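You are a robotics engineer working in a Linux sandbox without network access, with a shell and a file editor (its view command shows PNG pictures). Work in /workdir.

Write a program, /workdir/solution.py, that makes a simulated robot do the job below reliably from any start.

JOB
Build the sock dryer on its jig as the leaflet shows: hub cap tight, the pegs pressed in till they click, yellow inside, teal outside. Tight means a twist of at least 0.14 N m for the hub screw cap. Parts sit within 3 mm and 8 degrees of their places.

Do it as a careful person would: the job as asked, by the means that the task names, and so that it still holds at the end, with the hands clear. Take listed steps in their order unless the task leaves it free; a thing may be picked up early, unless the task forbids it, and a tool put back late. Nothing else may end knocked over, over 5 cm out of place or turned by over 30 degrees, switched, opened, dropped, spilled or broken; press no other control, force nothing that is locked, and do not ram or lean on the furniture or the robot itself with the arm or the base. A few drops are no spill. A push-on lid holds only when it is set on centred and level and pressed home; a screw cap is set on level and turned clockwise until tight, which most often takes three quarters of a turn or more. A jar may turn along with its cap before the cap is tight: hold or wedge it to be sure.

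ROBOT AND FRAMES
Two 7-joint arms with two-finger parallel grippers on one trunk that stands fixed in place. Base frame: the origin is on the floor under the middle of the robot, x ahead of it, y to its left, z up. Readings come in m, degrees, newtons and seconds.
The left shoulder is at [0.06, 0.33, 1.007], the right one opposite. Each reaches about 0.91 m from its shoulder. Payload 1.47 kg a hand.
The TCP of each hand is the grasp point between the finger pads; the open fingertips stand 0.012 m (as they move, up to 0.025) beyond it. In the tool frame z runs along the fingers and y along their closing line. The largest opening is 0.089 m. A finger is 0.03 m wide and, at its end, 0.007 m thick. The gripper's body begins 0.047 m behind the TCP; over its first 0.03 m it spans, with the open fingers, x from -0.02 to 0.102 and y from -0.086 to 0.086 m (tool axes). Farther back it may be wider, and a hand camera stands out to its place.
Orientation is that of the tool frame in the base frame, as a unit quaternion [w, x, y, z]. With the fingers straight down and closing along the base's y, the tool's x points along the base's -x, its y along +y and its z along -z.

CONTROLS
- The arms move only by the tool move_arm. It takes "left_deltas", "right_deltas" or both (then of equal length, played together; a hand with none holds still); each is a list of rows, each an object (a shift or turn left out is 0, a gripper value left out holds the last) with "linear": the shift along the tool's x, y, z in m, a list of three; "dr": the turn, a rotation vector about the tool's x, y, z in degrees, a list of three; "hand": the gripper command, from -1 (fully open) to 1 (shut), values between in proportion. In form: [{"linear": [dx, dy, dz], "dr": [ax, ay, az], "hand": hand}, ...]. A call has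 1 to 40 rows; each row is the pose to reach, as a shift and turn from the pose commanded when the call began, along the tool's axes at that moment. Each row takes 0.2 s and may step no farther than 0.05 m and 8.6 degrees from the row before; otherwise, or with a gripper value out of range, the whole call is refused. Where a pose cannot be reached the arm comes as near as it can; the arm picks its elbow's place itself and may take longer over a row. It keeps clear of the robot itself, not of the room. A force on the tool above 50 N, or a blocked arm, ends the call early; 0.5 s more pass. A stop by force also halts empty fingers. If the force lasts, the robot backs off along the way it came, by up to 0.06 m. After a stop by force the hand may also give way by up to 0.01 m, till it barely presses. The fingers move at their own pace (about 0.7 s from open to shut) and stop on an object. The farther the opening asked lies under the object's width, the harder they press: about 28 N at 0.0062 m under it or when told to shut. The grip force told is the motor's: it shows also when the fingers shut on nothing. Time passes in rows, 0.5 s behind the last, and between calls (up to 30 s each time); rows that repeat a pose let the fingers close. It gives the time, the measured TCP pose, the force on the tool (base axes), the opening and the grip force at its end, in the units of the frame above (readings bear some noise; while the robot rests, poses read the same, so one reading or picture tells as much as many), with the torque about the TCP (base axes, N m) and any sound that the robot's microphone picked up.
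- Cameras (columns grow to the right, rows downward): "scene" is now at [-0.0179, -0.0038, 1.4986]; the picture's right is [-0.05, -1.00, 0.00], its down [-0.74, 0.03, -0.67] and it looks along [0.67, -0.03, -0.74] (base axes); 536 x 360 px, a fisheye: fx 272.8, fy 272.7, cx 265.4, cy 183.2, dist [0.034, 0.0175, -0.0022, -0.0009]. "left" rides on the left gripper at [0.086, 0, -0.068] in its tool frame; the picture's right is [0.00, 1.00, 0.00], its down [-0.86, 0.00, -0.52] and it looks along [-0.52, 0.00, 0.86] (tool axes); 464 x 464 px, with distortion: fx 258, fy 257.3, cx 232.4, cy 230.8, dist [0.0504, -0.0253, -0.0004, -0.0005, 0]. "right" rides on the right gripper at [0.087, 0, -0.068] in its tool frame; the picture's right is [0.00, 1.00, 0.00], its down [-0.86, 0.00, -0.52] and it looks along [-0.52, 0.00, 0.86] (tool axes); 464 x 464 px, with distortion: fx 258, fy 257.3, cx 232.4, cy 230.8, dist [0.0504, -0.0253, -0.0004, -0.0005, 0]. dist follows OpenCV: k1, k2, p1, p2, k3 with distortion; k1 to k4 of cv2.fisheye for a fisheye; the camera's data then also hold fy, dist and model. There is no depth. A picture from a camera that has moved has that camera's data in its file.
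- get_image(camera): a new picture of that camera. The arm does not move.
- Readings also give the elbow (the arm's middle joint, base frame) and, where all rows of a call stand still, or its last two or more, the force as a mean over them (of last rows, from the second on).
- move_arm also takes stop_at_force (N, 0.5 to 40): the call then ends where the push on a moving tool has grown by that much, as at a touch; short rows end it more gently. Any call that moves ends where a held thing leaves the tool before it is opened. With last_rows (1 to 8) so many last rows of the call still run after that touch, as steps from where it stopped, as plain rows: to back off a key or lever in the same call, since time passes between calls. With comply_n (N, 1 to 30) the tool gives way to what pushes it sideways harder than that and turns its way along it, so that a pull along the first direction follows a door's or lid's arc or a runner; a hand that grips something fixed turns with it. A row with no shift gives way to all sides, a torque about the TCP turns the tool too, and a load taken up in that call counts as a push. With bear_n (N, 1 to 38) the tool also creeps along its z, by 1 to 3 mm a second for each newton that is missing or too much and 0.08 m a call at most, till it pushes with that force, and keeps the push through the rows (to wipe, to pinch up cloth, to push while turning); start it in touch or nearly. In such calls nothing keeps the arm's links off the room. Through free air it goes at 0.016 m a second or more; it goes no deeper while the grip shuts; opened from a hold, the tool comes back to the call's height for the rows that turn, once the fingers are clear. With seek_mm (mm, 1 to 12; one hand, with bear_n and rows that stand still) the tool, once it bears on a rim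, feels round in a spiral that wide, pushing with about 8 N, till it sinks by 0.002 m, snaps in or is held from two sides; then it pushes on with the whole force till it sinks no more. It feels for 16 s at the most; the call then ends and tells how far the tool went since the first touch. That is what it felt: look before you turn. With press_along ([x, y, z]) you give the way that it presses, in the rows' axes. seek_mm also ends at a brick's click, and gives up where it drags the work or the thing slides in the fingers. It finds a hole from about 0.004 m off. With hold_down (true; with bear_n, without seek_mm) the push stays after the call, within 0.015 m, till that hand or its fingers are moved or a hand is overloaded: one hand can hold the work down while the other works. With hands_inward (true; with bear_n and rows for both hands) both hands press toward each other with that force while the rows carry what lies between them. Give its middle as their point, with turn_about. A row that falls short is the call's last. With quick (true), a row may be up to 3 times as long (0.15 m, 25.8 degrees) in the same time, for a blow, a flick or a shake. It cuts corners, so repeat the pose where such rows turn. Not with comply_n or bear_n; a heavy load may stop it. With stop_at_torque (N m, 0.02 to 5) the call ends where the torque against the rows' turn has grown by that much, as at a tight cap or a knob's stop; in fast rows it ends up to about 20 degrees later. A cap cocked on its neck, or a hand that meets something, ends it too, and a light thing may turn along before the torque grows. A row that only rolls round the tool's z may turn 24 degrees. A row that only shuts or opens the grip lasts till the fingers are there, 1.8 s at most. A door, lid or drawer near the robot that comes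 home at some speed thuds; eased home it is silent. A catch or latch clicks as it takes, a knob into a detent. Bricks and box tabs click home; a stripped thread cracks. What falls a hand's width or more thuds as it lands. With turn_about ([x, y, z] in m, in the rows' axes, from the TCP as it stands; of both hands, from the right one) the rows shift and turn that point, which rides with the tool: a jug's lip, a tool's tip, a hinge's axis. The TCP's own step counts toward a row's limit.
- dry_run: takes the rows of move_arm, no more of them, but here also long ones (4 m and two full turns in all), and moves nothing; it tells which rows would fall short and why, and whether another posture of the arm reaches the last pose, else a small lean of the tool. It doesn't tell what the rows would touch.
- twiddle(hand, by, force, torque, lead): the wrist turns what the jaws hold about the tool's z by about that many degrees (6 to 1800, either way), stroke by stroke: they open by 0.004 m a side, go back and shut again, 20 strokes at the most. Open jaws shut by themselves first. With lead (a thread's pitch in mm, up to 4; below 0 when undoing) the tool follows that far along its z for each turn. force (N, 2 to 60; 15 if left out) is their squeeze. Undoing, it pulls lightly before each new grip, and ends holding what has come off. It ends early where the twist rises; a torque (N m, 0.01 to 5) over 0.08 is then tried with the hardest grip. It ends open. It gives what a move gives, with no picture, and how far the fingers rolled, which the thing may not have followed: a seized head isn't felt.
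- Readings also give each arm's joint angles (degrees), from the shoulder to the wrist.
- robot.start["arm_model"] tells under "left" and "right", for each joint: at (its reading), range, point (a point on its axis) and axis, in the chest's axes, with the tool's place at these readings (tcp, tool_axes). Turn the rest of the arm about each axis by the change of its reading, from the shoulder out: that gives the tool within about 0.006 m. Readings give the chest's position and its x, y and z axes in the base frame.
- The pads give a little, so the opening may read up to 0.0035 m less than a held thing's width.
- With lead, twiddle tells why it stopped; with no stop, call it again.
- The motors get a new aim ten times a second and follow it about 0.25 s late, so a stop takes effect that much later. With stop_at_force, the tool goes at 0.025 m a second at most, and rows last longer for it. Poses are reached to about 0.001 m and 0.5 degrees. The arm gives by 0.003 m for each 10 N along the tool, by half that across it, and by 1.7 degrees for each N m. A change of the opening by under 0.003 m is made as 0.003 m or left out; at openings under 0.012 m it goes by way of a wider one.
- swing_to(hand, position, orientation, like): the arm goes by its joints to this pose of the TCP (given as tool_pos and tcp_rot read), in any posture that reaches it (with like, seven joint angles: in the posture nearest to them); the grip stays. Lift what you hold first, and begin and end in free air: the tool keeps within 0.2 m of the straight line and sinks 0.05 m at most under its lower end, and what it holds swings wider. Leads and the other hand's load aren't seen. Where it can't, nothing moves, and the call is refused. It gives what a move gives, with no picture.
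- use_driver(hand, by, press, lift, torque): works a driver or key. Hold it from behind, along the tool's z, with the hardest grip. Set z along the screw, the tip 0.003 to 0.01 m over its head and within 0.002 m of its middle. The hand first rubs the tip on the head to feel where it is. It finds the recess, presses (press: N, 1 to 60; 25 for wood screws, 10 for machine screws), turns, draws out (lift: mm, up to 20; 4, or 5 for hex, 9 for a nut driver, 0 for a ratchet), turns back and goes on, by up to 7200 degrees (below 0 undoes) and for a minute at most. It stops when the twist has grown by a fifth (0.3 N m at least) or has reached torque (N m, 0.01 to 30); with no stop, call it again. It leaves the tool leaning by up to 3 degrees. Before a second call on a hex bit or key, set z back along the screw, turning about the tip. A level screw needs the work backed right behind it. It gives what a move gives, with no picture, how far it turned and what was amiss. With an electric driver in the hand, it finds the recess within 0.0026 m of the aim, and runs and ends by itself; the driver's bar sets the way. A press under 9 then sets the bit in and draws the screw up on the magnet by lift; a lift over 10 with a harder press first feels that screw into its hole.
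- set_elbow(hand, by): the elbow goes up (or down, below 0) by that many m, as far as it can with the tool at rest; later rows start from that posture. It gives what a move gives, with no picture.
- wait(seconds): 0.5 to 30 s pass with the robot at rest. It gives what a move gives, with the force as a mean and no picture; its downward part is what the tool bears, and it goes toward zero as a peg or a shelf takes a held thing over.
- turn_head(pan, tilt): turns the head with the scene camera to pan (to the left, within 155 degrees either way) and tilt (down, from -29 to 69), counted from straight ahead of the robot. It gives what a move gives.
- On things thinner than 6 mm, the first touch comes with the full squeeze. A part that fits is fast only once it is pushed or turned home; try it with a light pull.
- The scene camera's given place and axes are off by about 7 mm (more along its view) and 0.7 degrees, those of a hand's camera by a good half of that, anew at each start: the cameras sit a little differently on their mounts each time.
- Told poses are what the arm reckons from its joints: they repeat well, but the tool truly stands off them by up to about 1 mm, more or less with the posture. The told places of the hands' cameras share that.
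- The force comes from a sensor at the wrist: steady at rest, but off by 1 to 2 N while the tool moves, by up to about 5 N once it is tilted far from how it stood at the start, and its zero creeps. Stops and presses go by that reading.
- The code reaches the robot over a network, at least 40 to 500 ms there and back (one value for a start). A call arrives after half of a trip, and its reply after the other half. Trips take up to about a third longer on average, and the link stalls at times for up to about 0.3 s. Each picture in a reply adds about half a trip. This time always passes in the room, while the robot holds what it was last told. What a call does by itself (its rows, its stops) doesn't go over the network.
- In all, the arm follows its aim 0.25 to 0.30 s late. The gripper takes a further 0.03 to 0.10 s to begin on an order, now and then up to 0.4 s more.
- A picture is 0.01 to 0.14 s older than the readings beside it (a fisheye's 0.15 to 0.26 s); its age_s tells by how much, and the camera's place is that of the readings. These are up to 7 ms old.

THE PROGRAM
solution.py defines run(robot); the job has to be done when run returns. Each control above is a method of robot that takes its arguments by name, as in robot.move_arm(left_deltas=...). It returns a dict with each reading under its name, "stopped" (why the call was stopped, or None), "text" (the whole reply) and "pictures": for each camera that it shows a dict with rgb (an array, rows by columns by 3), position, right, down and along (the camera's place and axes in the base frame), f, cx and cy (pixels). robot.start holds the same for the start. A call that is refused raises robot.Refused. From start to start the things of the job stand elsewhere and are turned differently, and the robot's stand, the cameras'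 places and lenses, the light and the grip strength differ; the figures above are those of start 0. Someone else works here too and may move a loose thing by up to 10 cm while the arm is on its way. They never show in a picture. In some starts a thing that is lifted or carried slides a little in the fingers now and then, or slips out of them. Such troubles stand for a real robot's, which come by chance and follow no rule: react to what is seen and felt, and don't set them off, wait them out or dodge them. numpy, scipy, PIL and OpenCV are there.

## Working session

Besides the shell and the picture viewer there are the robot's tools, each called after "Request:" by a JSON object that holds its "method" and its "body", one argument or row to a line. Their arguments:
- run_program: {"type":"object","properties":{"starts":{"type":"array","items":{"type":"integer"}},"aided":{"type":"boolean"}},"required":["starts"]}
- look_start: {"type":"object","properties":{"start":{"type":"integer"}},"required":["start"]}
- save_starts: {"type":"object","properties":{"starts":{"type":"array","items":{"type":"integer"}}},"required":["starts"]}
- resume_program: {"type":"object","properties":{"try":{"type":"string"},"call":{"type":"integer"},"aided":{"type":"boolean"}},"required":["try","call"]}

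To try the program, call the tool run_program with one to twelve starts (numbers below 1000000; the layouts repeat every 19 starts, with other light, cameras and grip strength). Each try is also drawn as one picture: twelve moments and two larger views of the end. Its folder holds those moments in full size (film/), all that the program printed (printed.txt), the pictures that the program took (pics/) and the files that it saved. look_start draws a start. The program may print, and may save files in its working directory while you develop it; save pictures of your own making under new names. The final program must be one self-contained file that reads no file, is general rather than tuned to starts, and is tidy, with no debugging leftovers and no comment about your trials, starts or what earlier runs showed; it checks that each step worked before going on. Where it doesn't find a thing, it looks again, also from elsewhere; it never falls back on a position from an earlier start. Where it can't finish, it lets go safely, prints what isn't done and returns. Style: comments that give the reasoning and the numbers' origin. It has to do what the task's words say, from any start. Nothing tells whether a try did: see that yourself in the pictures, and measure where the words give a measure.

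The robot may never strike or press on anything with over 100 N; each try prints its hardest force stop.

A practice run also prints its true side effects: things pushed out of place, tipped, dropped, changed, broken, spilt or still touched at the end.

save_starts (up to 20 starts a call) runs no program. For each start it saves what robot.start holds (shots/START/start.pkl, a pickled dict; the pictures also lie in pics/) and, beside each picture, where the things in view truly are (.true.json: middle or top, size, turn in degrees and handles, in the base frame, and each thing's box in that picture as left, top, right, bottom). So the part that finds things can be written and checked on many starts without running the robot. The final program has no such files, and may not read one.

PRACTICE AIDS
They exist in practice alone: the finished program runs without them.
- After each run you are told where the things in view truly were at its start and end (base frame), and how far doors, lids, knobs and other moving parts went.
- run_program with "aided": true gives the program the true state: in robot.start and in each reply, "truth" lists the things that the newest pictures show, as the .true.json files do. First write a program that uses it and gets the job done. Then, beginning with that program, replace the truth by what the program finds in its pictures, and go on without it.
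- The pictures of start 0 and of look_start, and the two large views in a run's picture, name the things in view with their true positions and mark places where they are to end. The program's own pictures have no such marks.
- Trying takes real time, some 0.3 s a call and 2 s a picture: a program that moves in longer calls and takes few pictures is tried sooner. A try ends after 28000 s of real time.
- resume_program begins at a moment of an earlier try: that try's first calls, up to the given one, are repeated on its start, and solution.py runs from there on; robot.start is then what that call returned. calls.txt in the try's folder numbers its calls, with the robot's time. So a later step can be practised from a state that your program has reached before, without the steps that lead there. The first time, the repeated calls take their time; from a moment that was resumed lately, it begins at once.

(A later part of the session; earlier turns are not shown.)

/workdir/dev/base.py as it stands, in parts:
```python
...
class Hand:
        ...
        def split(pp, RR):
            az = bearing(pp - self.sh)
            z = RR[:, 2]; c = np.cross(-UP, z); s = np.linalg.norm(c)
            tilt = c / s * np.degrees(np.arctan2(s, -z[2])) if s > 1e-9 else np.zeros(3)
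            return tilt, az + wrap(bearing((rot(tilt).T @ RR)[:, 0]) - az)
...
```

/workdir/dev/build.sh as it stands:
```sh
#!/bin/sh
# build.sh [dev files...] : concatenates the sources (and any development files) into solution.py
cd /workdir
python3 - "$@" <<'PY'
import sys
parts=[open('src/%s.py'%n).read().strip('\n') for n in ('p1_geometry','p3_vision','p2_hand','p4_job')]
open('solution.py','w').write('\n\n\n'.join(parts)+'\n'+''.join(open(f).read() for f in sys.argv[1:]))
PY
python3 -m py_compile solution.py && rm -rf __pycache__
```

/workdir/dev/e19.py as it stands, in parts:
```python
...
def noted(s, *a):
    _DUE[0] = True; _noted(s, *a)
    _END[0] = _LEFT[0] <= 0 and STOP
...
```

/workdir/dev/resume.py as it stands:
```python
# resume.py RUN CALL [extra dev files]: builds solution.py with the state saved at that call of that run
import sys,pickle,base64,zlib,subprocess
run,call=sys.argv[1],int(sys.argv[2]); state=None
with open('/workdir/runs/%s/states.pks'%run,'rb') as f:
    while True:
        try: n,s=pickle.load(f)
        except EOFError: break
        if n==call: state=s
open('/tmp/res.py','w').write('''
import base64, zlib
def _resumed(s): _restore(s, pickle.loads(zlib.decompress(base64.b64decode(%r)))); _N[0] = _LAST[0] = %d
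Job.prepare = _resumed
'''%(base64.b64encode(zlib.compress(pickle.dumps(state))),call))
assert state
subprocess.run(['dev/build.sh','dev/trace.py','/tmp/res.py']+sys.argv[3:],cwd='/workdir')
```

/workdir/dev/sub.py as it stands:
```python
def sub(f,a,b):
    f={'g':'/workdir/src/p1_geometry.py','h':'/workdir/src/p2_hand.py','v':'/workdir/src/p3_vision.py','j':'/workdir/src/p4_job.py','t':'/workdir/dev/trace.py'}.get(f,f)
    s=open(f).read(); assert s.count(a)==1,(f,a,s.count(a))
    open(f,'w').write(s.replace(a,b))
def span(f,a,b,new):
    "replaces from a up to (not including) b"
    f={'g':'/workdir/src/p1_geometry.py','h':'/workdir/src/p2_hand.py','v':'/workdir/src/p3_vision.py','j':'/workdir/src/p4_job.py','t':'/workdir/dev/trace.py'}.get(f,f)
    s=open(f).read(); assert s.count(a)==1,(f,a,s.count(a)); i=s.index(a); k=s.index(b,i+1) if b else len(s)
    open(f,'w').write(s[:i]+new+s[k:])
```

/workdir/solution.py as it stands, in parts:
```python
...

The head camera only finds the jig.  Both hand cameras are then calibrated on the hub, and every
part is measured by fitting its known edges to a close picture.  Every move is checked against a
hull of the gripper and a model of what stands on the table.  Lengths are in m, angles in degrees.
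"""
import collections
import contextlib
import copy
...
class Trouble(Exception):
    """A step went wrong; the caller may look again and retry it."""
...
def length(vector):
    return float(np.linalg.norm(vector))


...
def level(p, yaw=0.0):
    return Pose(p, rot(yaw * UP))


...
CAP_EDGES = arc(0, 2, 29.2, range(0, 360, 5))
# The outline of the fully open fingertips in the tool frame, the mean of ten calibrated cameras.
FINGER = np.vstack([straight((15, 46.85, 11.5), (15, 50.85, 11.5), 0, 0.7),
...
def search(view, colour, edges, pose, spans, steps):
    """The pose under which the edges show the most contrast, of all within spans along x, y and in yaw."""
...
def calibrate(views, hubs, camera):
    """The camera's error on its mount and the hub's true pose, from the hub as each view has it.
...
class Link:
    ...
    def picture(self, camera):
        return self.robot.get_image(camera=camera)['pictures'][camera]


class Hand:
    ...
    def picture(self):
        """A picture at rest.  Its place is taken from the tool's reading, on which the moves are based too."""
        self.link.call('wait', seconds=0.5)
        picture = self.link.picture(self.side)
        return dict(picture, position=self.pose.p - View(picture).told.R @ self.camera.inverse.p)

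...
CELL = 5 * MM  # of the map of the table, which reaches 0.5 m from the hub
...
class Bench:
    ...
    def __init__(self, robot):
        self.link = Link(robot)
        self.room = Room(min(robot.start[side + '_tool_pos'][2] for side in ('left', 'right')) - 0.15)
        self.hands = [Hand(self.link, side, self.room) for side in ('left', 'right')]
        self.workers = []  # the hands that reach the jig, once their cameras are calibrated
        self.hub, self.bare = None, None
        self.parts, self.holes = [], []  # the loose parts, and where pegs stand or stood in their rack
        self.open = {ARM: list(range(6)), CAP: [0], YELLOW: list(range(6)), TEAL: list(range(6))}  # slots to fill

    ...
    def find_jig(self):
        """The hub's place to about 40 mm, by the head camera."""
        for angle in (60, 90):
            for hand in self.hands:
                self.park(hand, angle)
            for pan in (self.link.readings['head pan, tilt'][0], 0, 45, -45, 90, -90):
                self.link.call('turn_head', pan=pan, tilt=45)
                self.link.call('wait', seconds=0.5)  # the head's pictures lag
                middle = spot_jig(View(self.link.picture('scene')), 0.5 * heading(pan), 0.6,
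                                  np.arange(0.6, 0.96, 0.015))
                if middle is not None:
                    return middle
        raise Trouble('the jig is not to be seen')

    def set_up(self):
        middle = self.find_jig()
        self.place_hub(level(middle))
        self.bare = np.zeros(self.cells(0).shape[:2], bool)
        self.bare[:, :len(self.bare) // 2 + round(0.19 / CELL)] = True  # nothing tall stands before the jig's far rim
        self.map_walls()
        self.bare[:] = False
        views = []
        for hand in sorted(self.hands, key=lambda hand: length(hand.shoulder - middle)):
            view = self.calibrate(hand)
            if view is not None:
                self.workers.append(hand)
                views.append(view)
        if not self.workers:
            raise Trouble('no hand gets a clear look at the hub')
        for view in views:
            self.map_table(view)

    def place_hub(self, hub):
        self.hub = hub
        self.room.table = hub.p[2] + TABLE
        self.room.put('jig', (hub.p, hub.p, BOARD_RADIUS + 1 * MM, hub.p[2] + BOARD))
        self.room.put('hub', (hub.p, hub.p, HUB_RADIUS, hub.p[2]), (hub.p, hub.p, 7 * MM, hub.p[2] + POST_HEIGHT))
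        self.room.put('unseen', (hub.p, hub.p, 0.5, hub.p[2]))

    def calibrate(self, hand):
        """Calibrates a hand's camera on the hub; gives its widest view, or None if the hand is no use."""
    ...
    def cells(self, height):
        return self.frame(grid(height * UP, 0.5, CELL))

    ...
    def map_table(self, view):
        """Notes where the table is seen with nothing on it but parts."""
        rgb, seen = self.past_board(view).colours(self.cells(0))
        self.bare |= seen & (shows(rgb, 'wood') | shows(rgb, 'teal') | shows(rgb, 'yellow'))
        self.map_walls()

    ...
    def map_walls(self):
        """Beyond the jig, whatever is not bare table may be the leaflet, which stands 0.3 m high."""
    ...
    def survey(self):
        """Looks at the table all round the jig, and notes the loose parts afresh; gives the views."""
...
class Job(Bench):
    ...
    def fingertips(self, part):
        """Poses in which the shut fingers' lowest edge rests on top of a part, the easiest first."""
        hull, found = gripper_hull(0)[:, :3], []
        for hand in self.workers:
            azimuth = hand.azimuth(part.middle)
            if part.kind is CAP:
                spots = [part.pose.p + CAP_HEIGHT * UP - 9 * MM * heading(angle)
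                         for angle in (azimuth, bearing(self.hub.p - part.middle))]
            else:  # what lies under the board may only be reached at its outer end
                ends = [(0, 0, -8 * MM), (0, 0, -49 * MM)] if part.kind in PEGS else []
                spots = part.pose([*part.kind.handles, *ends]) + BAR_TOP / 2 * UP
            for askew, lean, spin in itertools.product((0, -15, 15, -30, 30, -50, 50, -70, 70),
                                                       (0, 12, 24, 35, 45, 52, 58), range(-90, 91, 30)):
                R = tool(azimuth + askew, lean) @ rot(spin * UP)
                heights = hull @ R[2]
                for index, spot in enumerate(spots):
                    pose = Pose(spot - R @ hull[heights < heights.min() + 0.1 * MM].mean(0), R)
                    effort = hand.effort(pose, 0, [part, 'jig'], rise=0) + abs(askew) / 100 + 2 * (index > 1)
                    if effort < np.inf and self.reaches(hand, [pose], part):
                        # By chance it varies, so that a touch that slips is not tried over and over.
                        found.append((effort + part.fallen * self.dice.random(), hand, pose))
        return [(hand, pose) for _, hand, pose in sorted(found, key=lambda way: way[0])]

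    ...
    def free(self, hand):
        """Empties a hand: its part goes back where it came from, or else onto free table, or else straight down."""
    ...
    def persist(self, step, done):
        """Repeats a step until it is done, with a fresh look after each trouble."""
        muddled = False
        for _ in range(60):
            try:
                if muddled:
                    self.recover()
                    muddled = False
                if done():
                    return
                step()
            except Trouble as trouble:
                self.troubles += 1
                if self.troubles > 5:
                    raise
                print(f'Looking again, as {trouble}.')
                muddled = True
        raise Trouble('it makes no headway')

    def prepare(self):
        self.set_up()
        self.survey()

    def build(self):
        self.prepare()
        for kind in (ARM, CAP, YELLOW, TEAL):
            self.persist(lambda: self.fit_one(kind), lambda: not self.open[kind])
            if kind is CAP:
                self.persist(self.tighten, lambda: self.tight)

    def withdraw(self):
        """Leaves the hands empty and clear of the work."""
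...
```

Request:
{"method": "run_program", "body": {
  "starts": [92,93,94,95,96,97,98,99,100,120]
}}

```text
start 92: the program ran to its end; ended at 1249 s after 842 calls; force stops 0; side effects: none; picture: runs/054_start92/film.png
truly, at the start (base frame, m): sock dryer arm middle [0.559, 0.215, 0.739], turned 88.0 degrees; sock dryer arm middle [0.596, 0.248, 0.739], turned 89.0 degrees; sock dryer arm middle [0.665, 0.298, 0.739], turned 91.0 degrees; sock dryer arm middle [0.715, 0.324, 0.739], turned 89.0 degrees; sock dryer arm middle [0.857, 0.282, 0.739], turned 87.0 degrees; sock dryer arm middle [0.773, 0.3, 0.739], turned 79.0 degrees; yellow sock peg middle [0.604, -0.228, 0.767], turned 0.0 degrees; teal sock peg middle [0.712, -0.228, 0.767], turned 0.0 degrees; yellow sock peg middle [0.604, -0.27, 0.767], turned 0.0 degrees; teal sock peg middle [0.712, -0.27, 0.767], turned 0.0 degrees; yellow sock peg middle [0.604, -0.312, 0.767], turned 0.0 degrees; teal sock peg middle [0.712, -0.312, 0.767], turned 0.0 degrees; yellow sock peg middle [0.658, -0.228, 0.767], turned 0.0 degrees; teal sock peg middle [0.766, -0.228, 0.767], turned 0.0 degrees; yellow sock peg middle [0.658, -0.27, 0.767], turned 0.0 degrees; teal sock peg middle [0.766, -0.27, 0.767], turned 0.0 degrees
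truly, at the end (base frame, m): sock dryer arm middle [0.71, 0.119, 0.817], turned 90.0 degrees; sock dryer arm middle [0.632, -0.016, 0.817], turned -150.0 degrees; sock dryer arm middle [0.632, 0.075, 0.817], turned 149.0 degrees; sock dryer arm middle [0.709, -0.06, 0.817], turned -91.0 degrees; sock dryer arm middle [0.788, -0.016, 0.817], turned -30.0 degrees; sock dryer arm middle [0.788, 0.074, 0.817], turned 30.0 degrees; yellow sock peg middle [0.79, 0.075, 0.846], turned 29.0 degrees; teal sock peg middle [0.844, 0.106, 0.846], turned 29.0 degrees; yellow sock peg middle [0.789, -0.017, 0.846], turned -31.0 degrees; teal sock peg middle [0.844, -0.048, 0.846], turned -31.0 degrees; yellow sock peg middle [0.71, 0.121, 0.846], turned 89.0 degrees; teal sock peg middle [0.71, 0.184, 0.846], turned 89.0 degrees; yellow sock peg middle [0.63, -0.017, 0.846], turned 30.0 degrees; teal sock peg middle [0.575, -0.048, 0.846], turned 30.0 degrees; yellow sock peg middle [0.63, 0.076, 0.846], turned -30.0 degrees; teal sock peg middle [0.576, 0.108, 0.846], turned -30.0 degrees
The sock dryer is built.

start 93: the program ran to its end; ended at 1373 s after 840 calls; force stops 0; side effects: none; picture: runs/054_start93/film.png
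truly, at the start (base frame, m): sock dryer arm middle [0.524, 0.334, 0.739], turned 94.0 degrees; sock dryer arm middle [0.587, 0.327, 0.739], turned 94.0 degrees; sock dryer arm middle [0.665, 0.291, 0.739], turned 97.0 degrees; sock dryer arm middle [0.721, 0.339, 0.739], turned 82.0 degrees; sock dryer arm middle [0.786, 0.304, 0.739], turned 90.0 degrees; sock dryer arm middle [0.876, 0.301, 0.739], turned 67.0 degrees; yellow sock peg middle [0.604, -0.228, 0.767], turned 0.0 degrees; teal sock peg middle [0.712, -0.228, 0.767], turned 0.0 degrees; yellow sock peg middle [0.604, -0.27, 0.767], turned 0.0 degrees; teal sock peg middle [0.712, -0.27, 0.767], turned 0.0 degrees; yellow sock peg middle [0.604, -0.312, 0.767], turned 0.0 degrees; teal sock peg middle [0.712, -0.312, 0.767], turned 0.0 degrees; yellow sock peg middle [0.658, -0.228, 0.767], turned 0.0 degrees; teal sock peg middle [0.766, -0.228, 0.767], turned 0.0 degrees; yellow sock peg middle [0.658, -0.27, 0.767], turned 0.0 degrees; teal sock peg middle [0.766, -0.27, 0.767], turned 0.0 degrees
truly, at the end (base frame, m): sock dryer arm middle [0.709, -0.06, 0.817], turned -91.0 degrees; sock dryer arm middle [0.788, 0.074, 0.817], turned 30.0 degrees; sock dryer arm middle [0.71, 0.119, 0.817], turned 90.0 degrees; sock dryer arm middle [0.788, -0.015, 0.817], turned -30.0 degrees; sock dryer arm middle [0.633, -0.016, 0.817], turned -150.0 degrees; sock dryer arm middle [0.632, 0.075, 0.817], turned 150.0 degrees; yellow sock peg middle [0.79, 0.076, 0.846], turned 30.0 degrees; teal sock peg middle [0.844, 0.107, 0.846], turned 30.0 degrees; yellow sock peg middle [0.789, -0.016, 0.846], turned -31.0 degrees; teal sock peg middle [0.844, -0.048, 0.846], turned -31.0 degrees; teal sock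 peg middle [0.71, 0.185, 0.846], turned 90.0 degrees; yellow sock peg middle [0.631, -0.017, 0.846], turned 30.0 degrees; teal sock peg middle [0.576, -0.048, 0.846], turned 29.0 degrees; yellow sock peg middle [0.63, 0.076, 0.846], turned -30.0 degrees; teal sock peg middle [0.576, 0.107, 0.846], turned -29.0 degrees; yellow sock peg middle [0.709, -0.062, 0.846], turned 89.0 degrees
The sock dryer is built.

start 94: the program ran to its end; ended at 1467 s after 845 calls; force stops 0; side effects: none; picture: runs/054_start94/film.png
truly, at the start (base frame, m): sock dryer arm middle [0.551, 0.301, 0.739], turned 69.0 degrees; sock dryer arm middle [0.622, 0.342, 0.739], turned 91.0 degrees; sock dryer arm middle [0.667, 0.329, 0.739], turned 90.0 degrees; sock dryer arm middle [0.716, 0.372, 0.739], turned 79.0 degrees; sock dryer arm middle [0.853, 0.345, 0.739], turned 90.0 degrees; sock dryer arm middle [0.778, 0.322, 0.739], turned 82.0 degrees; yellow sock peg middle [0.604, -0.228, 0.767], turned 0.0 degrees; teal sock peg middle [0.712, -0.228, 0.767], turned 0.0 degrees; yellow sock peg middle [0.604, -0.27, 0.767], turned 0.0 degrees; teal sock peg middle [0.712, -0.27, 0.767], turned 0.0 degrees; yellow sock peg middle [0.604, -0.312, 0.767], turned 0.0 degrees; teal sock peg middle [0.712, -0.312, 0.767], turned 0.0 degrees; yellow sock peg middle [0.658, -0.228, 0.767], turned 0.0 degrees; teal sock peg middle [0.766, -0.228, 0.767], turned 0.0 degrees; yellow sock peg middle [0.658, -0.27, 0.767], turned 0.0 degrees; teal sock peg middle [0.766, -0.27, 0.767], turned 0.0 degrees
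truly, at the end (base frame, m): sock dryer arm middle [0.709, -0.059, 0.817], turned -91.0 degrees; sock dryer arm middle [0.789, 0.076, 0.817], turned 30.0 degrees; sock dryer arm middle [0.788, -0.015, 0.817], turned -31.0 degrees; sock dryer arm middle [0.709, 0.12, 0.817], turned 91.0 degrees; sock dryer arm middle [0.633, 0.075, 0.817], turned 150.0 degrees; sock dryer arm middle [0.632, -0.014, 0.817], turned -150.0 degrees; yellow sock peg middle [0.791, 0.077, 0.846], turned 30.0 degrees; teal sock peg middle [0.845, 0.108, 0.846], turned 30.0 degrees; yellow sock peg middle [0.79, -0.016, 0.846], turned -32.0 degrees; teal sock peg middle [0.844, -0.048, 0.846], turned -31.0 degrees; yellow sock peg middle [0.709, 0.122, 0.846], turned 91.0 degrees; teal sock peg middle [0.708, 0.185, 0.846], turned 91.0 degrees; yellow sock peg middle [0.63, -0.015, 0.846], turned 30.0 degrees; teal sock peg middle [0.576, -0.047, 0.846], turned 30.0 degrees; yellow sock peg middle [0.631, 0.076, 0.846], turned -29.0 degrees; teal sock peg middle [0.576, 0.107, 0.846], turned -29.0 degrees
The sock dryer is built.

start 95: the program ran to its end; ended at 1254 s after 811 calls; force stops 0; side effects: none; picture: runs/054_start95/film.png
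truly, at the start (base frame, m): sock dryer arm middle [0.555, 0.327, 0.739], turned 78.0 degrees; sock dryer arm middle [0.614, 0.26, 0.739], turned 85.0 degrees; sock dryer arm middle [0.663, 0.357, 0.739], turned 92.0 degrees; sock dryer arm middle [0.729, 0.306, 0.739], turned 90.0 degrees; sock dryer arm middle [0.775, 0.288, 0.739], turned 86.0 degrees; sock dryer arm middle [0.831, 0.285, 0.739], turned 77.0 degrees; yellow sock peg middle [0.604, -0.228, 0.767], turned 0.0 degrees; teal sock peg middle [0.712, -0.228, 0.767], turned 0.0 degrees; yellow sock peg middle [0.604, -0.27, 0.767], turned 0.0 degrees; teal sock peg middle [0.712, -0.27, 0.767], turned 0.0 degrees; yellow sock peg middle [0.604, -0.312, 0.767], turned 0.0 degrees; teal sock peg middle [0.712, -0.312, 0.767], turned 0.0 degrees; yellow sock peg middle [0.658, -0.228, 0.767], turned 0.0 degrees; teal sock peg middle [0.766, -0.228, 0.767], turned 0.0 degrees; yellow sock peg middle [0.658, -0.27, 0.767], turned 0.0 degrees; teal sock peg middle [0.766, -0.27, 0.767], turned 0.0 degrees
truly, at the end (base frame, m): sock dryer arm middle [0.709, -0.061, 0.817], turned -90.0 degrees; sock dryer arm middle [0.71, 0.118, 0.817], turned 90.0 degrees; sock dryer arm middle [0.787, 0.074, 0.817], turned 31.0 degrees; sock dryer arm middle [0.632, 0.074, 0.817], turned 150.0 degrees; sock dryer arm middle [0.632, -0.016, 0.817], turned -150.0 degrees; sock dryer arm middle [0.788, -0.016, 0.817], turned -29.0 degrees; yellow sock peg middle [0.789, 0.075, 0.846], turned 31.0 degrees; teal sock peg middle [0.843, 0.107, 0.846], turned 30.0 degrees; yellow sock peg middle [0.79, -0.017, 0.846], turned -29.0 degrees; teal sock peg middle [0.845, -0.048, 0.846], turned -30.0 degrees; yellow sock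 peg middle [0.71, 0.12, 0.846], turned 90.0 degrees; yellow sock peg middle [0.63, -0.017, 0.846], turned 30.0 degrees; teal sock peg middle [0.575, -0.048, 0.846], turned 30.0 degrees; yellow sock peg middle [0.63, 0.076, 0.846], turned -30.0 degrees; teal sock peg middle [0.576, 0.107, 0.846], turned -30.0 degrees; yellow sock peg middle [0.71, -0.063, 0.846], turned 89.0 degrees
The sock dryer is built.

start 96: the program ran to its end; ended at 1356 s after 891 calls; force stops 0; side effects: none; picture: runs/054_start96/film.png
truly, at the start (base frame, m): sock dryer arm middle [0.528, 0.296, 0.739], turned 79.0 degrees; sock dryer arm middle [0.59, 0.328, 0.739], turned 84.0 degrees; sock dryer arm middle [0.641, 0.327, 0.739], turned 85.0 degrees; sock dryer arm middle [0.709, 0.342, 0.739], turned 70.0 degrees; sock dryer arm middle [0.783, 0.363, 0.739], turned 89.0 degrees; sock dryer arm middle [0.877, 0.336, 0.739], turned 109.0 degrees; yellow sock peg middle [0.604, -0.228, 0.767], turned 0.0 degrees; teal sock peg middle [0.712, -0.228, 0.767], turned 0.0 degrees; yellow sock peg middle [0.604, -0.27, 0.767], turned 0.0 degrees; teal sock peg middle [0.712, -0.27, 0.767], turned 0.0 degrees; yellow sock peg middle [0.604, -0.312, 0.767], turned 0.0 degrees; teal sock peg middle [0.712, -0.312, 0.767], turned 0.0 degrees; yellow sock peg middle [0.658, -0.228, 0.767], turned 0.0 degrees; teal sock peg middle [0.766, -0.228, 0.767], turned 0.0 degrees; yellow sock peg middle [0.658, -0.27, 0.767], turned 0.0 degrees; teal sock peg middle [0.766, -0.27, 0.767], turned 0.0 degrees
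truly, at the end (base frame, m): sock dryer arm middle [0.71, -0.059, 0.817], turned -90.0 degrees; sock dryer arm middle [0.788, 0.075, 0.817], turned 30.0 degrees; sock dryer arm middle [0.787, -0.015, 0.817], turned -31.0 degrees; sock dryer arm middle [0.709, 0.12, 0.817], turned 91.0 degrees; sock dryer arm middle [0.632, 0.075, 0.817], turned 151.0 degrees; sock dryer arm middle [0.632, -0.014, 0.817], turned -150.0 degrees; yellow sock peg middle [0.79, 0.077, 0.846], turned 30.0 degrees; teal sock peg middle [0.844, 0.108, 0.846], turned 29.0 degrees; yellow sock peg middle [0.789, -0.016, 0.846], turned -31.0 degrees; teal sock peg middle [0.843, -0.048, 0.846], turned -30.0 degrees; yellow sock peg middle [0.709, 0.123, 0.846], turned 91.0 degrees; teal sock peg middle [0.708, 0.186, 0.846], turned 91.0 degrees; yellow sock peg middle [0.63, -0.015, 0.846], turned 31.0 degrees; teal sock peg middle [0.575, -0.046, 0.846], turned 30.0 degrees; yellow sock peg middle [0.63, 0.076, 0.846], turned -29.0 degrees; teal sock peg middle [0.575, 0.107, 0.846], turned -29.0 degrees
Looking again, as the arm is not where it was.
solution.py:868: RuntimeWarning: divide by zero encountered in scalar divide
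  moved = np.clip(joints + step * min(1, 20 / np.abs(step).max()),
The sock dryer is built.

start 97: the program ran to its end; ended at 1405 s after 843 calls; force stops 0; side effects: none; picture: runs/054_start97/film.png
truly, at the start (base frame, m): sock dryer arm middle [0.505, 0.311, 0.739], turned 87.0 degrees; sock dryer arm middle [0.603, 0.309, 0.739], turned 93.0 degrees; sock dryer arm middle [0.652, 0.323, 0.739], turned 101.0 degrees; sock dryer arm middle [0.721, 0.262, 0.739], turned 79.0 degrees; sock dryer arm middle [0.776, 0.325, 0.739], turned 85.0 degrees; sock dryer arm middle [0.871, 0.315, 0.739], turned 52.0 degrees; yellow sock peg middle [0.604, -0.228, 0.767], turned 0.0 degrees; teal sock peg middle [0.712, -0.228, 0.767], turned 0.0 degrees; yellow sock peg middle [0.604, -0.27, 0.767], turned 0.0 degrees; teal sock peg middle [0.712, -0.27, 0.767], turned 0.0 degrees; yellow sock peg middle [0.604, -0.312, 0.767], turned 0.0 degrees; teal sock peg middle [0.712, -0.312, 0.767], turned 0.0 degrees; yellow sock peg middle [0.658, -0.228, 0.767], turned 0.0 degrees; teal sock peg middle [0.766, -0.228, 0.767], turned 0.0 degrees; yellow sock peg middle [0.658, -0.27, 0.767], turned 0.0 degrees; teal sock peg middle [0.766, -0.27, 0.767], turned 0.0 degrees
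truly, at the end (base frame, m): sock dryer arm middle [0.71, -0.059, 0.817], turned -91.0 degrees; sock dryer arm middle [0.788, 0.076, 0.817], turned 30.0 degrees; sock dryer arm middle [0.788, -0.014, 0.817], turned -30.0 degrees; sock dryer arm middle [0.633, 0.075, 0.817], turned 151.0 degrees; sock dryer arm middle [0.71, 0.121, 0.817], turned 91.0 degrees; sock dryer arm middle [0.632, -0.014, 0.817], turned -150.0 degrees; yellow sock peg middle [0.79, 0.077, 0.846], turned 31.0 degrees; teal sock peg middle [0.845, 0.109, 0.846], turned 30.0 degrees; yellow sock peg middle [0.79, -0.015, 0.846], turned -31.0 degrees; teal sock peg middle [0.844, -0.047, 0.846], turned -31.0 degrees; yellow sock peg middle [0.71, 0.123, 0.846], turned 91.0 degrees; teal sock peg middle [0.709, 0.186, 0.846], turned 90.0 degrees; yellow sock peg middle [0.63, -0.015, 0.846], turned 31.0 degrees; teal sock peg middle [0.575, -0.046, 0.846], turned 30.0 degrees; yellow sock peg middle [0.631, 0.076, 0.846], turned -29.0 degrees; teal sock peg middle [0.576, 0.107, 0.846], turned -29.0 degrees
The sock dryer is built.

start 98: the program ran to its end; ended at 1257 s after 836 calls; force stops 0; side effects: none; picture: runs/054_start98/film.png
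truly, at the start (base frame, m): sock dryer arm middle [0.518, 0.362, 0.739], turned 90.0 degrees; sock dryer arm middle [0.604, 0.374, 0.739], turned 100.0 degrees; sock dryer arm middle [0.668, 0.343, 0.739], turned 89.0 degrees; sock dryer arm middle [0.718, 0.367, 0.739], turned 94.0 degrees; sock dryer arm middle [0.775, 0.346, 0.739], turned 101.0 degrees; sock dryer arm middle [0.842, 0.27, 0.739], turned 100.0 degrees; yellow sock peg middle [0.604, -0.228, 0.767], turned 0.0 degrees; teal sock peg middle [0.712, -0.228, 0.767], turned 0.0 degrees; yellow sock peg middle [0.604, -0.27, 0.767], turned 0.0 degrees; teal sock peg middle [0.712, -0.27, 0.767], turned 0.0 degrees; yellow sock peg middle [0.604, -0.312, 0.767], turned 0.0 degrees; teal sock peg middle [0.712, -0.312, 0.767], turned 0.0 degrees; yellow sock peg middle [0.658, -0.228, 0.767], turned 0.0 degrees; teal sock peg middle [0.766, -0.228, 0.767], turned 0.0 degrees; yellow sock peg middle [0.658, -0.27, 0.767], turned 0.0 degrees; teal sock peg middle [0.766, -0.27, 0.767], turned 0.0 degrees
truly, at the end (base frame, m): sock dryer arm middle [0.71, -0.06, 0.817], turned -89.0 degrees; sock dryer arm middle [0.788, 0.074, 0.817], turned 30.0 degrees; sock dryer arm middle [0.788, -0.016, 0.817], turned -29.0 degrees; sock dryer arm middle [0.71, 0.119, 0.817], turned 90.0 degrees; sock dryer arm middle [0.632, -0.014, 0.817], turned -150.0 degrees; sock dryer arm middle [0.633, 0.075, 0.817], turned 150.0 degrees; yellow sock peg middle [0.79, 0.075, 0.846], turned 30.0 degrees; teal sock peg middle [0.844, 0.107, 0.846], turned 29.0 degrees; yellow sock peg middle [0.79, -0.017, 0.846], turned -29.0 degrees; yellow sock peg middle [0.71, 0.121, 0.846], turned 91.0 degrees; teal sock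 peg middle [0.71, 0.184, 0.846], turned 90.0 degrees; yellow sock peg middle [0.63, -0.015, 0.846], turned 31.0 degrees; teal sock peg middle [0.576, -0.047, 0.846], turned 30.0 degrees; yellow sock peg middle [0.631, 0.076, 0.846], turned -30.0 degrees; teal sock peg middle [0.576, 0.107, 0.846], turned -30.0 degrees; yellow sock peg middle [0.71, -0.063, 0.846], turned 90.0 degrees
The sock dryer is built.

start 99: the program ran to its end; ended at 1268 s after 834 calls; force stops 0; side effects: none; picture: runs/054_start99/film.png
truly, at the start (base frame, m): sock dryer arm middle [0.554, 0.243, 0.739], turned 88.0 degrees; sock dryer arm middle [0.615, 0.288, 0.739], turned 99.0 degrees; sock dryer arm middle [0.665, 0.33, 0.739], turned 90.0 degrees; sock dryer arm middle [0.718, 0.379, 0.739], turned 91.0 degrees; sock dryer arm middle [0.858, 0.351, 0.739], turned 92.0 degrees; sock dryer arm middle [0.777, 0.375, 0.739], turned 74.0 degrees; yellow sock peg middle [0.604, -0.228, 0.767], turned 0.0 degrees; teal sock peg middle [0.712, -0.228, 0.767], turned 0.0 degrees; yellow sock peg middle [0.604, -0.27, 0.767], turned 0.0 degrees; teal sock peg middle [0.712, -0.27, 0.767], turned 0.0 degrees; yellow sock peg middle [0.604, -0.312, 0.767], turned 0.0 degrees; teal sock peg middle [0.712, -0.312, 0.767], turned 0.0 degrees; yellow sock peg middle [0.658, -0.228, 0.767], turned 0.0 degrees; teal sock peg middle [0.766, -0.228, 0.767], turned 0.0 degrees; yellow sock peg middle [0.658, -0.27, 0.767], turned 0.0 degrees; teal sock peg middle [0.766, -0.27, 0.767], turned 0.0 degrees
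truly, at the end (base frame, m): sock dryer arm middle [0.71, -0.06, 0.817], turned -90.0 degrees; sock dryer arm middle [0.71, 0.12, 0.817], turned 91.0 degrees; sock dryer arm middle [0.789, 0.075, 0.817], turned 30.0 degrees; sock dryer arm middle [0.788, -0.016, 0.817], turned -31.0 degrees; sock dryer arm middle [0.633, 0.075, 0.817], turned 150.0 degrees; sock dryer arm middle [0.633, -0.016, 0.817], turned -150.0 degrees; yellow sock peg middle [0.791, 0.076, 0.846], turned 30.0 degrees; teal sock peg middle [0.846, 0.108, 0.846], turned 29.0 degrees; yellow sock peg middle [0.79, -0.017, 0.846], turned -32.0 degrees; teal sock peg middle [0.845, -0.049, 0.846], turned -32.0 degrees; yellow sock peg middle [0.71, 0.122, 0.846], turned 91.0 degrees; teal sock peg middle [0.709, 0.185, 0.846], turned 90.0 degrees; yellow sock peg middle [0.631, -0.017, 0.846], turned 30.0 degrees; teal sock peg middle [0.576, -0.048, 0.846], turned 30.0 degrees; yellow sock peg middle [0.631, 0.076, 0.846], turned -29.0 degrees; teal sock peg middle [0.576, 0.107, 0.846], turned -29.0 degrees
The sock dryer is built.

start 100: the program ran to its end; ended at 1187 s after 847 calls; force stops 0; side effects: none; picture: runs/054_start100/film.png
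truly, at the start (base frame, m): sock dryer arm middle [0.555, 0.293, 0.739], turned 78.0 degrees; sock dryer arm middle [0.615, 0.304, 0.739], turned 92.0 degrees; sock dryer arm middle [0.669, 0.33, 0.739], turned 93.0 degrees; sock dryer arm middle [0.726, 0.351, 0.739], turned 96.0 degrees; sock dryer arm middle [0.78, 0.338, 0.739], turned 94.0 degrees; sock dryer arm middle [0.873, 0.251, 0.739], turned 116.0 degrees; yellow sock peg middle [0.604, -0.228, 0.767], turned 0.0 degrees; teal sock peg middle [0.712, -0.228, 0.767], turned 0.0 degrees; yellow sock peg middle [0.604, -0.27, 0.767], turned 0.0 degrees; teal sock peg middle [0.712, -0.27, 0.767], turned 0.0 degrees; yellow sock peg middle [0.604, -0.312, 0.767], turned 0.0 degrees; teal sock peg middle [0.712, -0.312, 0.767], turned 0.0 degrees; yellow sock peg middle [0.658, -0.228, 0.767], turned 0.0 degrees; teal sock peg middle [0.766, -0.228, 0.767], turned 0.0 degrees; yellow sock peg middle [0.658, -0.27, 0.767], turned 0.0 degrees; teal sock peg middle [0.766, -0.27, 0.767], turned 0.0 degrees
truly, at the end (base frame, m): sock dryer arm middle [0.71, -0.06, 0.817], turned -90.0 degrees; sock dryer arm middle [0.787, 0.074, 0.817], turned 30.0 degrees; sock dryer arm middle [0.788, -0.015, 0.817], turned -30.0 degrees; sock dryer arm middle [0.709, 0.119, 0.817], turned 91.0 degrees; sock dryer arm middle [0.631, -0.015, 0.817], turned -150.0 degrees; sock dryer arm middle [0.632, 0.074, 0.817], turned 150.0 degrees; yellow sock peg middle [0.789, 0.076, 0.846], turned 30.0 degrees; teal sock peg middle [0.844, 0.107, 0.846], turned 30.0 degrees; yellow sock peg middle [0.79, -0.016, 0.846], turned -30.0 degrees; teal sock peg middle [0.844, -0.048, 0.846], turned -31.0 degrees; yellow sock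 peg middle [0.709, 0.121, 0.846], turned 90.0 degrees; teal sock peg middle [0.709, 0.184, 0.846], turned 91.0 degrees; yellow sock peg middle [0.629, -0.016, 0.846], turned 30.0 degrees; teal sock peg middle [0.575, -0.047, 0.846], turned 30.0 degrees; yellow sock peg middle [0.63, 0.076, 0.846], turned -30.0 degrees; teal sock peg middle [0.576, 0.107, 0.846], turned -30.0 degrees
The sock dryer is built.

start 120: the program ran to its end; ended at 1098 s after 764 calls; force stops 0; side effects: none; picture: runs/054_start120/film.png
truly, at the start (base frame, m): sock dryer arm middle [0.175, 0.586, 0.739], turned 114.0 degrees; sock dryer arm middle [0.232, 0.65, 0.739], turned 136.0 degrees; sock dryer arm middle [0.286, 0.663, 0.739], turned 130.0 degrees; sock dryer arm middle [0.267, 0.752, 0.739], turned 135.0 degrees; sock dryer arm middle [0.365, 0.722, 0.739], turned 140.0 degrees; sock dryer arm middle [0.476, 0.791, 0.739], turned 139.0 degrees; yellow sock peg middle [0.588, 0.266, 0.767], turned 45.0 degrees; teal sock peg middle [0.665, 0.342, 0.767], turned 45.0 degrees; yellow sock peg middle [0.618, 0.236, 0.767], turned 45.0 degrees; teal sock peg middle [0.694, 0.313, 0.767], turned 45.0 degrees; yellow sock peg middle [0.648, 0.206, 0.767], turned 45.0 degrees; teal sock peg middle [0.724, 0.283, 0.767], turned 45.0 degrees; yellow sock peg middle [0.626, 0.304, 0.767], turned 45.0 degrees; teal sock peg middle [0.703, 0.38, 0.767], turned 45.0 degrees; yellow sock peg middle [0.656, 0.274, 0.767], turned 45.0 degrees; teal sock peg middle [0.733, 0.351, 0.767], turned 45.0 degrees
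truly, at the end (base frame, m): sock dryer arm middle [0.457, 0.437, 0.817], turned -105.0 degrees; sock dryer arm middle [0.417, 0.587, 0.817], turned 135.0 degrees; sock dryer arm middle [0.394, 0.5, 0.817], turned -165.0 degrees; sock dryer arm middle [0.543, 0.46, 0.817], turned -45.0 degrees; sock dryer arm middle [0.567, 0.546, 0.817], turned 15.0 degrees; sock dryer arm middle [0.504, 0.61, 0.817], turned 75.0 degrees; yellow sock peg middle [0.415, 0.588, 0.846], turned -44.0 degrees; teal sock peg middle [0.37, 0.633, 0.846], turned -44.0 degrees; yellow sock peg middle [0.457, 0.434, 0.846], turned 75.0 degrees; teal sock peg middle [0.44, 0.374, 0.846], turned 75.0 degrees; yellow sock peg middle [0.392, 0.5, 0.846], turned 17.0 degrees; teal sock peg middle [0.52, 0.673, 0.846], turned 76.0 degrees; yellow sock peg middle [0.545, 0.458, 0.846], turned -45.0 degrees; teal sock peg middle [0.589, 0.413, 0.846], turned -46.0 degrees; yellow sock peg middle [0.504, 0.612, 0.846], turned 76.0 degrees; teal sock peg middle [0.331, 0.483, 0.846], turned 15.0 degrees
The sock dryer is built.
```

```bash
cd /workdir; cp solution.py dev/best_054.py; for d in runs/054_start*; do r=${d#runs/}; echo "$r $(grep -c SWING $d/trace.txt) swingwarn, $(grep -c REFUSED $d/trace.txt) refused, $(grep -c 'slide (' $d/trace.txt) slides, $(grep -c 'press -> (False' $d/trace.txt) rim, $(grep 'fit_one TROUBLE\|tighten TROUBLE' $d/trace.txt | cut -d' ' -f4- | tr '\n' ';')"; done; grep -h 'press -> (True' runs/054_start*/trace.txt | sed -E 's/.* ([-0-9.]+) *\]\)\)/\1/' | sort -n | tail -3
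```

```text
054_start100 0 swingwarn, 0 refused, 1 slides, 0 rim, 
054_start120 0 swingwarn, 0 refused, 2 slides, 0 rim, 
054_start92 0 swingwarn, 0 refused, 2 slides, 0 rim, 
054_start93 0 swingwarn, 0 refused, 2 slides, 0 rim, 
054_start94 0 swingwarn, 0 refused, 2 slides, 0 rim, 
054_start95 0 swingwarn, 0 refused, 1 slides, 0 rim, 
054_start96 0 swingwarn, 0 refused, 2 slides, 0 rim, the arm is not where it was;
054_start97 0 swingwarn, 0 refused, 2 slides, 0 rim, 
054_start98 0 swingwarn, 0 refused, 1 slides, 0 rim, 
054_start99 0 swingwarn, 1 refused, 1 slides, 0 rim, 
22.7
22.8
25.
```

View /workdir/runs/054_start96/film.png

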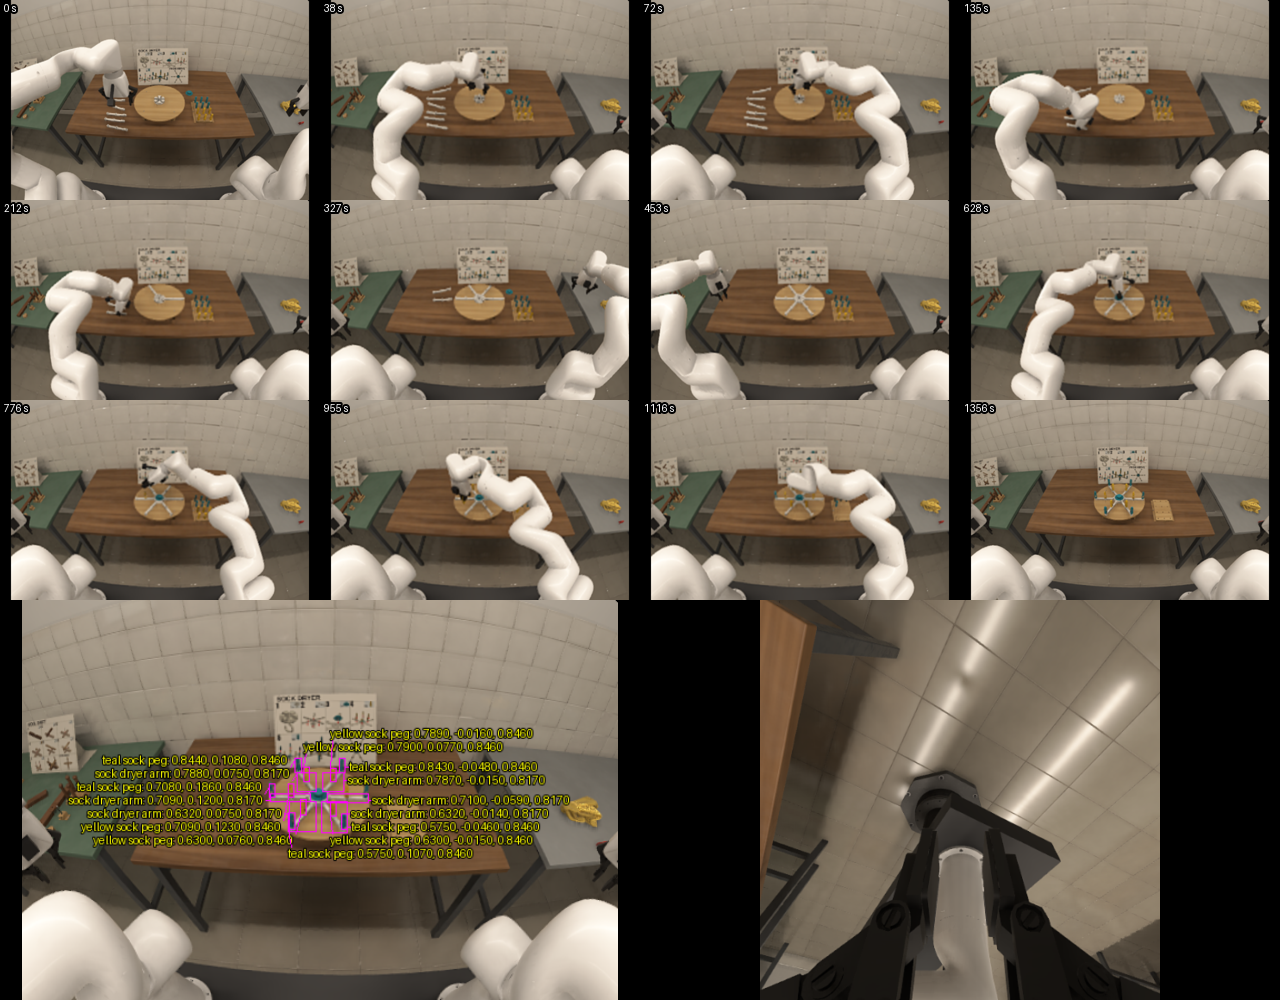

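```bash
cd /workdir && cp -r src dev/bak9 && python3 - <<'E'
exec(open('dev/sub.py').read())
sub('h','''            moved = np.clip(joints + step * min(1, 20 / np.abs(step).max()),
                            self.limits[:, 0] + 8, self.limits[:, 1] - 8)
''','''            moved = np.clip(joints + step / max(1, np.abs(step).max() / 20),
                            self.limits[:, 0] + 8, self.limits[:, 1] - 8)
''')
span('g','The head camera only finds','"""\nimport collections','''The head camera only finds the jig.  Both hand cameras are then calibrated on the hub, and every
part is measured by fitting its known edges to a close picture.  Every move is checked against a
hull of the gripper and a model of what stands on the table.  A part that is out of reach is first
slid nearer.  After any trouble the table is surveyed afresh, and a part that has fallen is sought,
righted and fitted like the others.  Lengths are in m and angles in degrees, unless noted.
''')
sub('v',"# The outline of the fully open fingertips in the tool frame, the mean of ten calibrated cameras.","# The outline of the fully open fingertips in the tool frame, as calibrated hand cameras see it.")
span('j','    def set_up(self):','    def place_hub','''    def set_up(self):
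        """Finds the jig, calibrates the hands that reach it, and takes stock of the table."""
        middle = self.find_jig()
        self.place_hub(level(middle))
        self.bare = np.zeros(self.cells(0).shape[:2], bool)
        self.bare[:, :len(self.bare) // 2 + round(0.19 / CELL)] = True  # nothing tall stands before the jig's far rim
        self.map_walls()
        self.bare[:] = False
        self.workers, views = [], []
        for hand in sorted(self.hands, key=lambda hand: length(hand.shoulder - middle)):
            if view := self.calibrate(hand) or self.calibrate(hand):  # a second go, with new pictures
                self.workers.append(hand)
                views.append(view)
        if not self.workers:
            raise Trouble('no hand gets a clear look at the hub')
        for view in views:
            self.map_table(view)
        self.survey()
        self.ready = True

''')
sub('j',"        self.hub, self.bare = None, None\n","        self.hub, self.bare = None, None  # the hub's pose, and the cells of the map that show bare table\n        self.ready = False\n")
sub('j','''        for hand in self.workers:
            self.free(hand)
        views = self.survey()
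''','''        for hand in self.hands:
            self.free(hand)
        if not self.ready:
            return
        views = self.survey()
''')
sub('j','''    def prepare(self):
        self.set_up()
        self.survey()

    def build(self):
        self.prepare()
''','''    def build(self):
        self.persist(self.set_up, lambda: self.ready)
''')
sub('j','''    except Trouble as trouble:
        print(f'Giving up, as {trouble}.')
    job.withdraw()
    undone = job.undone()
    print(f'Not done: {"; ".join(undone)}.' if undone else 'The sock dryer is built.')''','''    except Trouble as trouble:
        print(f'Giving up, as {trouble}.')
    finally:
        job.withdraw()
        undone = job.undone()
        print(f'Not done: {"; ".join(undone)}.' if undone else 'The sock dryer is built.')''')
sub('/workdir/dev/resume.py',"_N[0] = _LAST[0] = %d\nJob.prepare = _resumed","_N[0] = _LAST[0] = %d; s.ready = True\nJob.set_up = _resumed")
E
dev/build.sh; awk 'length>120{print FILENAME": "FNR": "$0}' src/*.py; python3 -m pyflakes solution.py 2>&1 | head; python3 - <<'E'
import ast,re
s=open('/workdir/solution.py').read(); t=ast.parse(s)
names=set()
for n in ast.walk(t):
    if isinstance(n,(ast.FunctionDef,ast.ClassDef)): names.add(n.name)
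    if isinstance(n,ast.Name) and isinstance(n.ctx,ast.Store): names.add(n.id)
    if isinstance(n,ast.Attribute) and isinstance(n.ctx,ast.Store): names.add(n.attr)
    if isinstance(n,ast.alias): names.add(n.asname or n.name)
loads={n.id for n in ast.walk(t) if isinstance(n,ast.Name) and isinstance(n.ctx,ast.Load)}|{n.attr for n in ast.walk(t) if isinstance(n,ast.Attribute) and isinstance(n.ctx,ast.Load)}
print('unused',sorted(names-loads))
for f in ast.walk(t):
    if isinstance(f,ast.FunctionDef):
        used={n.id for n in ast.walk(f) if isinstance(n,ast.Name)}
        un=[a.arg for a in f.args.args if a.arg not in used and a.arg!='self']
        if un: print('unused arg',f.name,un)
print([l.strip() for l in s.split('\n') if re.search(r'\b(trial|run \d|start \d|earlier|debug|TODO|open\()',l)])
E
for d in runs/054_start*; do grep -B8 'tighten ->' $d/trace.txt | grep -o 'Tz [-0-9.]*' | tr -d 'Tz\n'; echo; done
```

```text
src/p2_hand.py: 194:         return view.hiding([(view.told * self.camera.inverse * self.held)(self.part.kind.skin[:, :3])] if self.part else [])
src/p4_job.py: 577:                         and all(hand.fits([pose], 0, [part]) and hand.posture(pose) is not None for pose in stops[::3])):
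src/p4_job.py: 744:                 for sweep in (54, 39, 24) if all(hand.effort(at(hand, cap, angle, lean), CAP.opening, [(CAP, 0)]) < np.inf
python3.13: No module named pyflakes
unused ['ARM_ROOT', 'ARM_TIP', 'FLANGE_RADIUS', '_', '__add__', '__call__', '__mul__', 'run']
unused arg seat_arm ['turn']
['trial = frame * offset(size * step) * frame.inverse * pose', 'total = covered(clues, kind, trial).sum()', 'best, pose = total, trial']
 0.13 0.15 0.09 0.17 0.19 0.07 0.01 0.0
 0.15 0.16 0.18 0.18 0.2 0.07 0.0 -0.01
 0.15 0.15 0.18 0.19 0.21 0.08 0.01 0.01
 0.12 0.16 0.17 0.18 0.2 0.07 0.0 -0.01
 0.13 0.14 0.17 0.19 0.2 0.1 0.02 0.0
 0.17 0.19 0.21 0.21 0.23 0.09 0.02 0.03
 0.12 0.14 0.16 0.17 0.18 0.05 0.0 -0.01
 0.17 0.19 0.21 0.21 0.23 0.1 0.02 0.01
 0.14 0.17 0.18 0.19 0.21 0.08 0.0 0.0
 0.14 0.15 0.16 0.17 0.19 0.06 -0.02 -0.02
```

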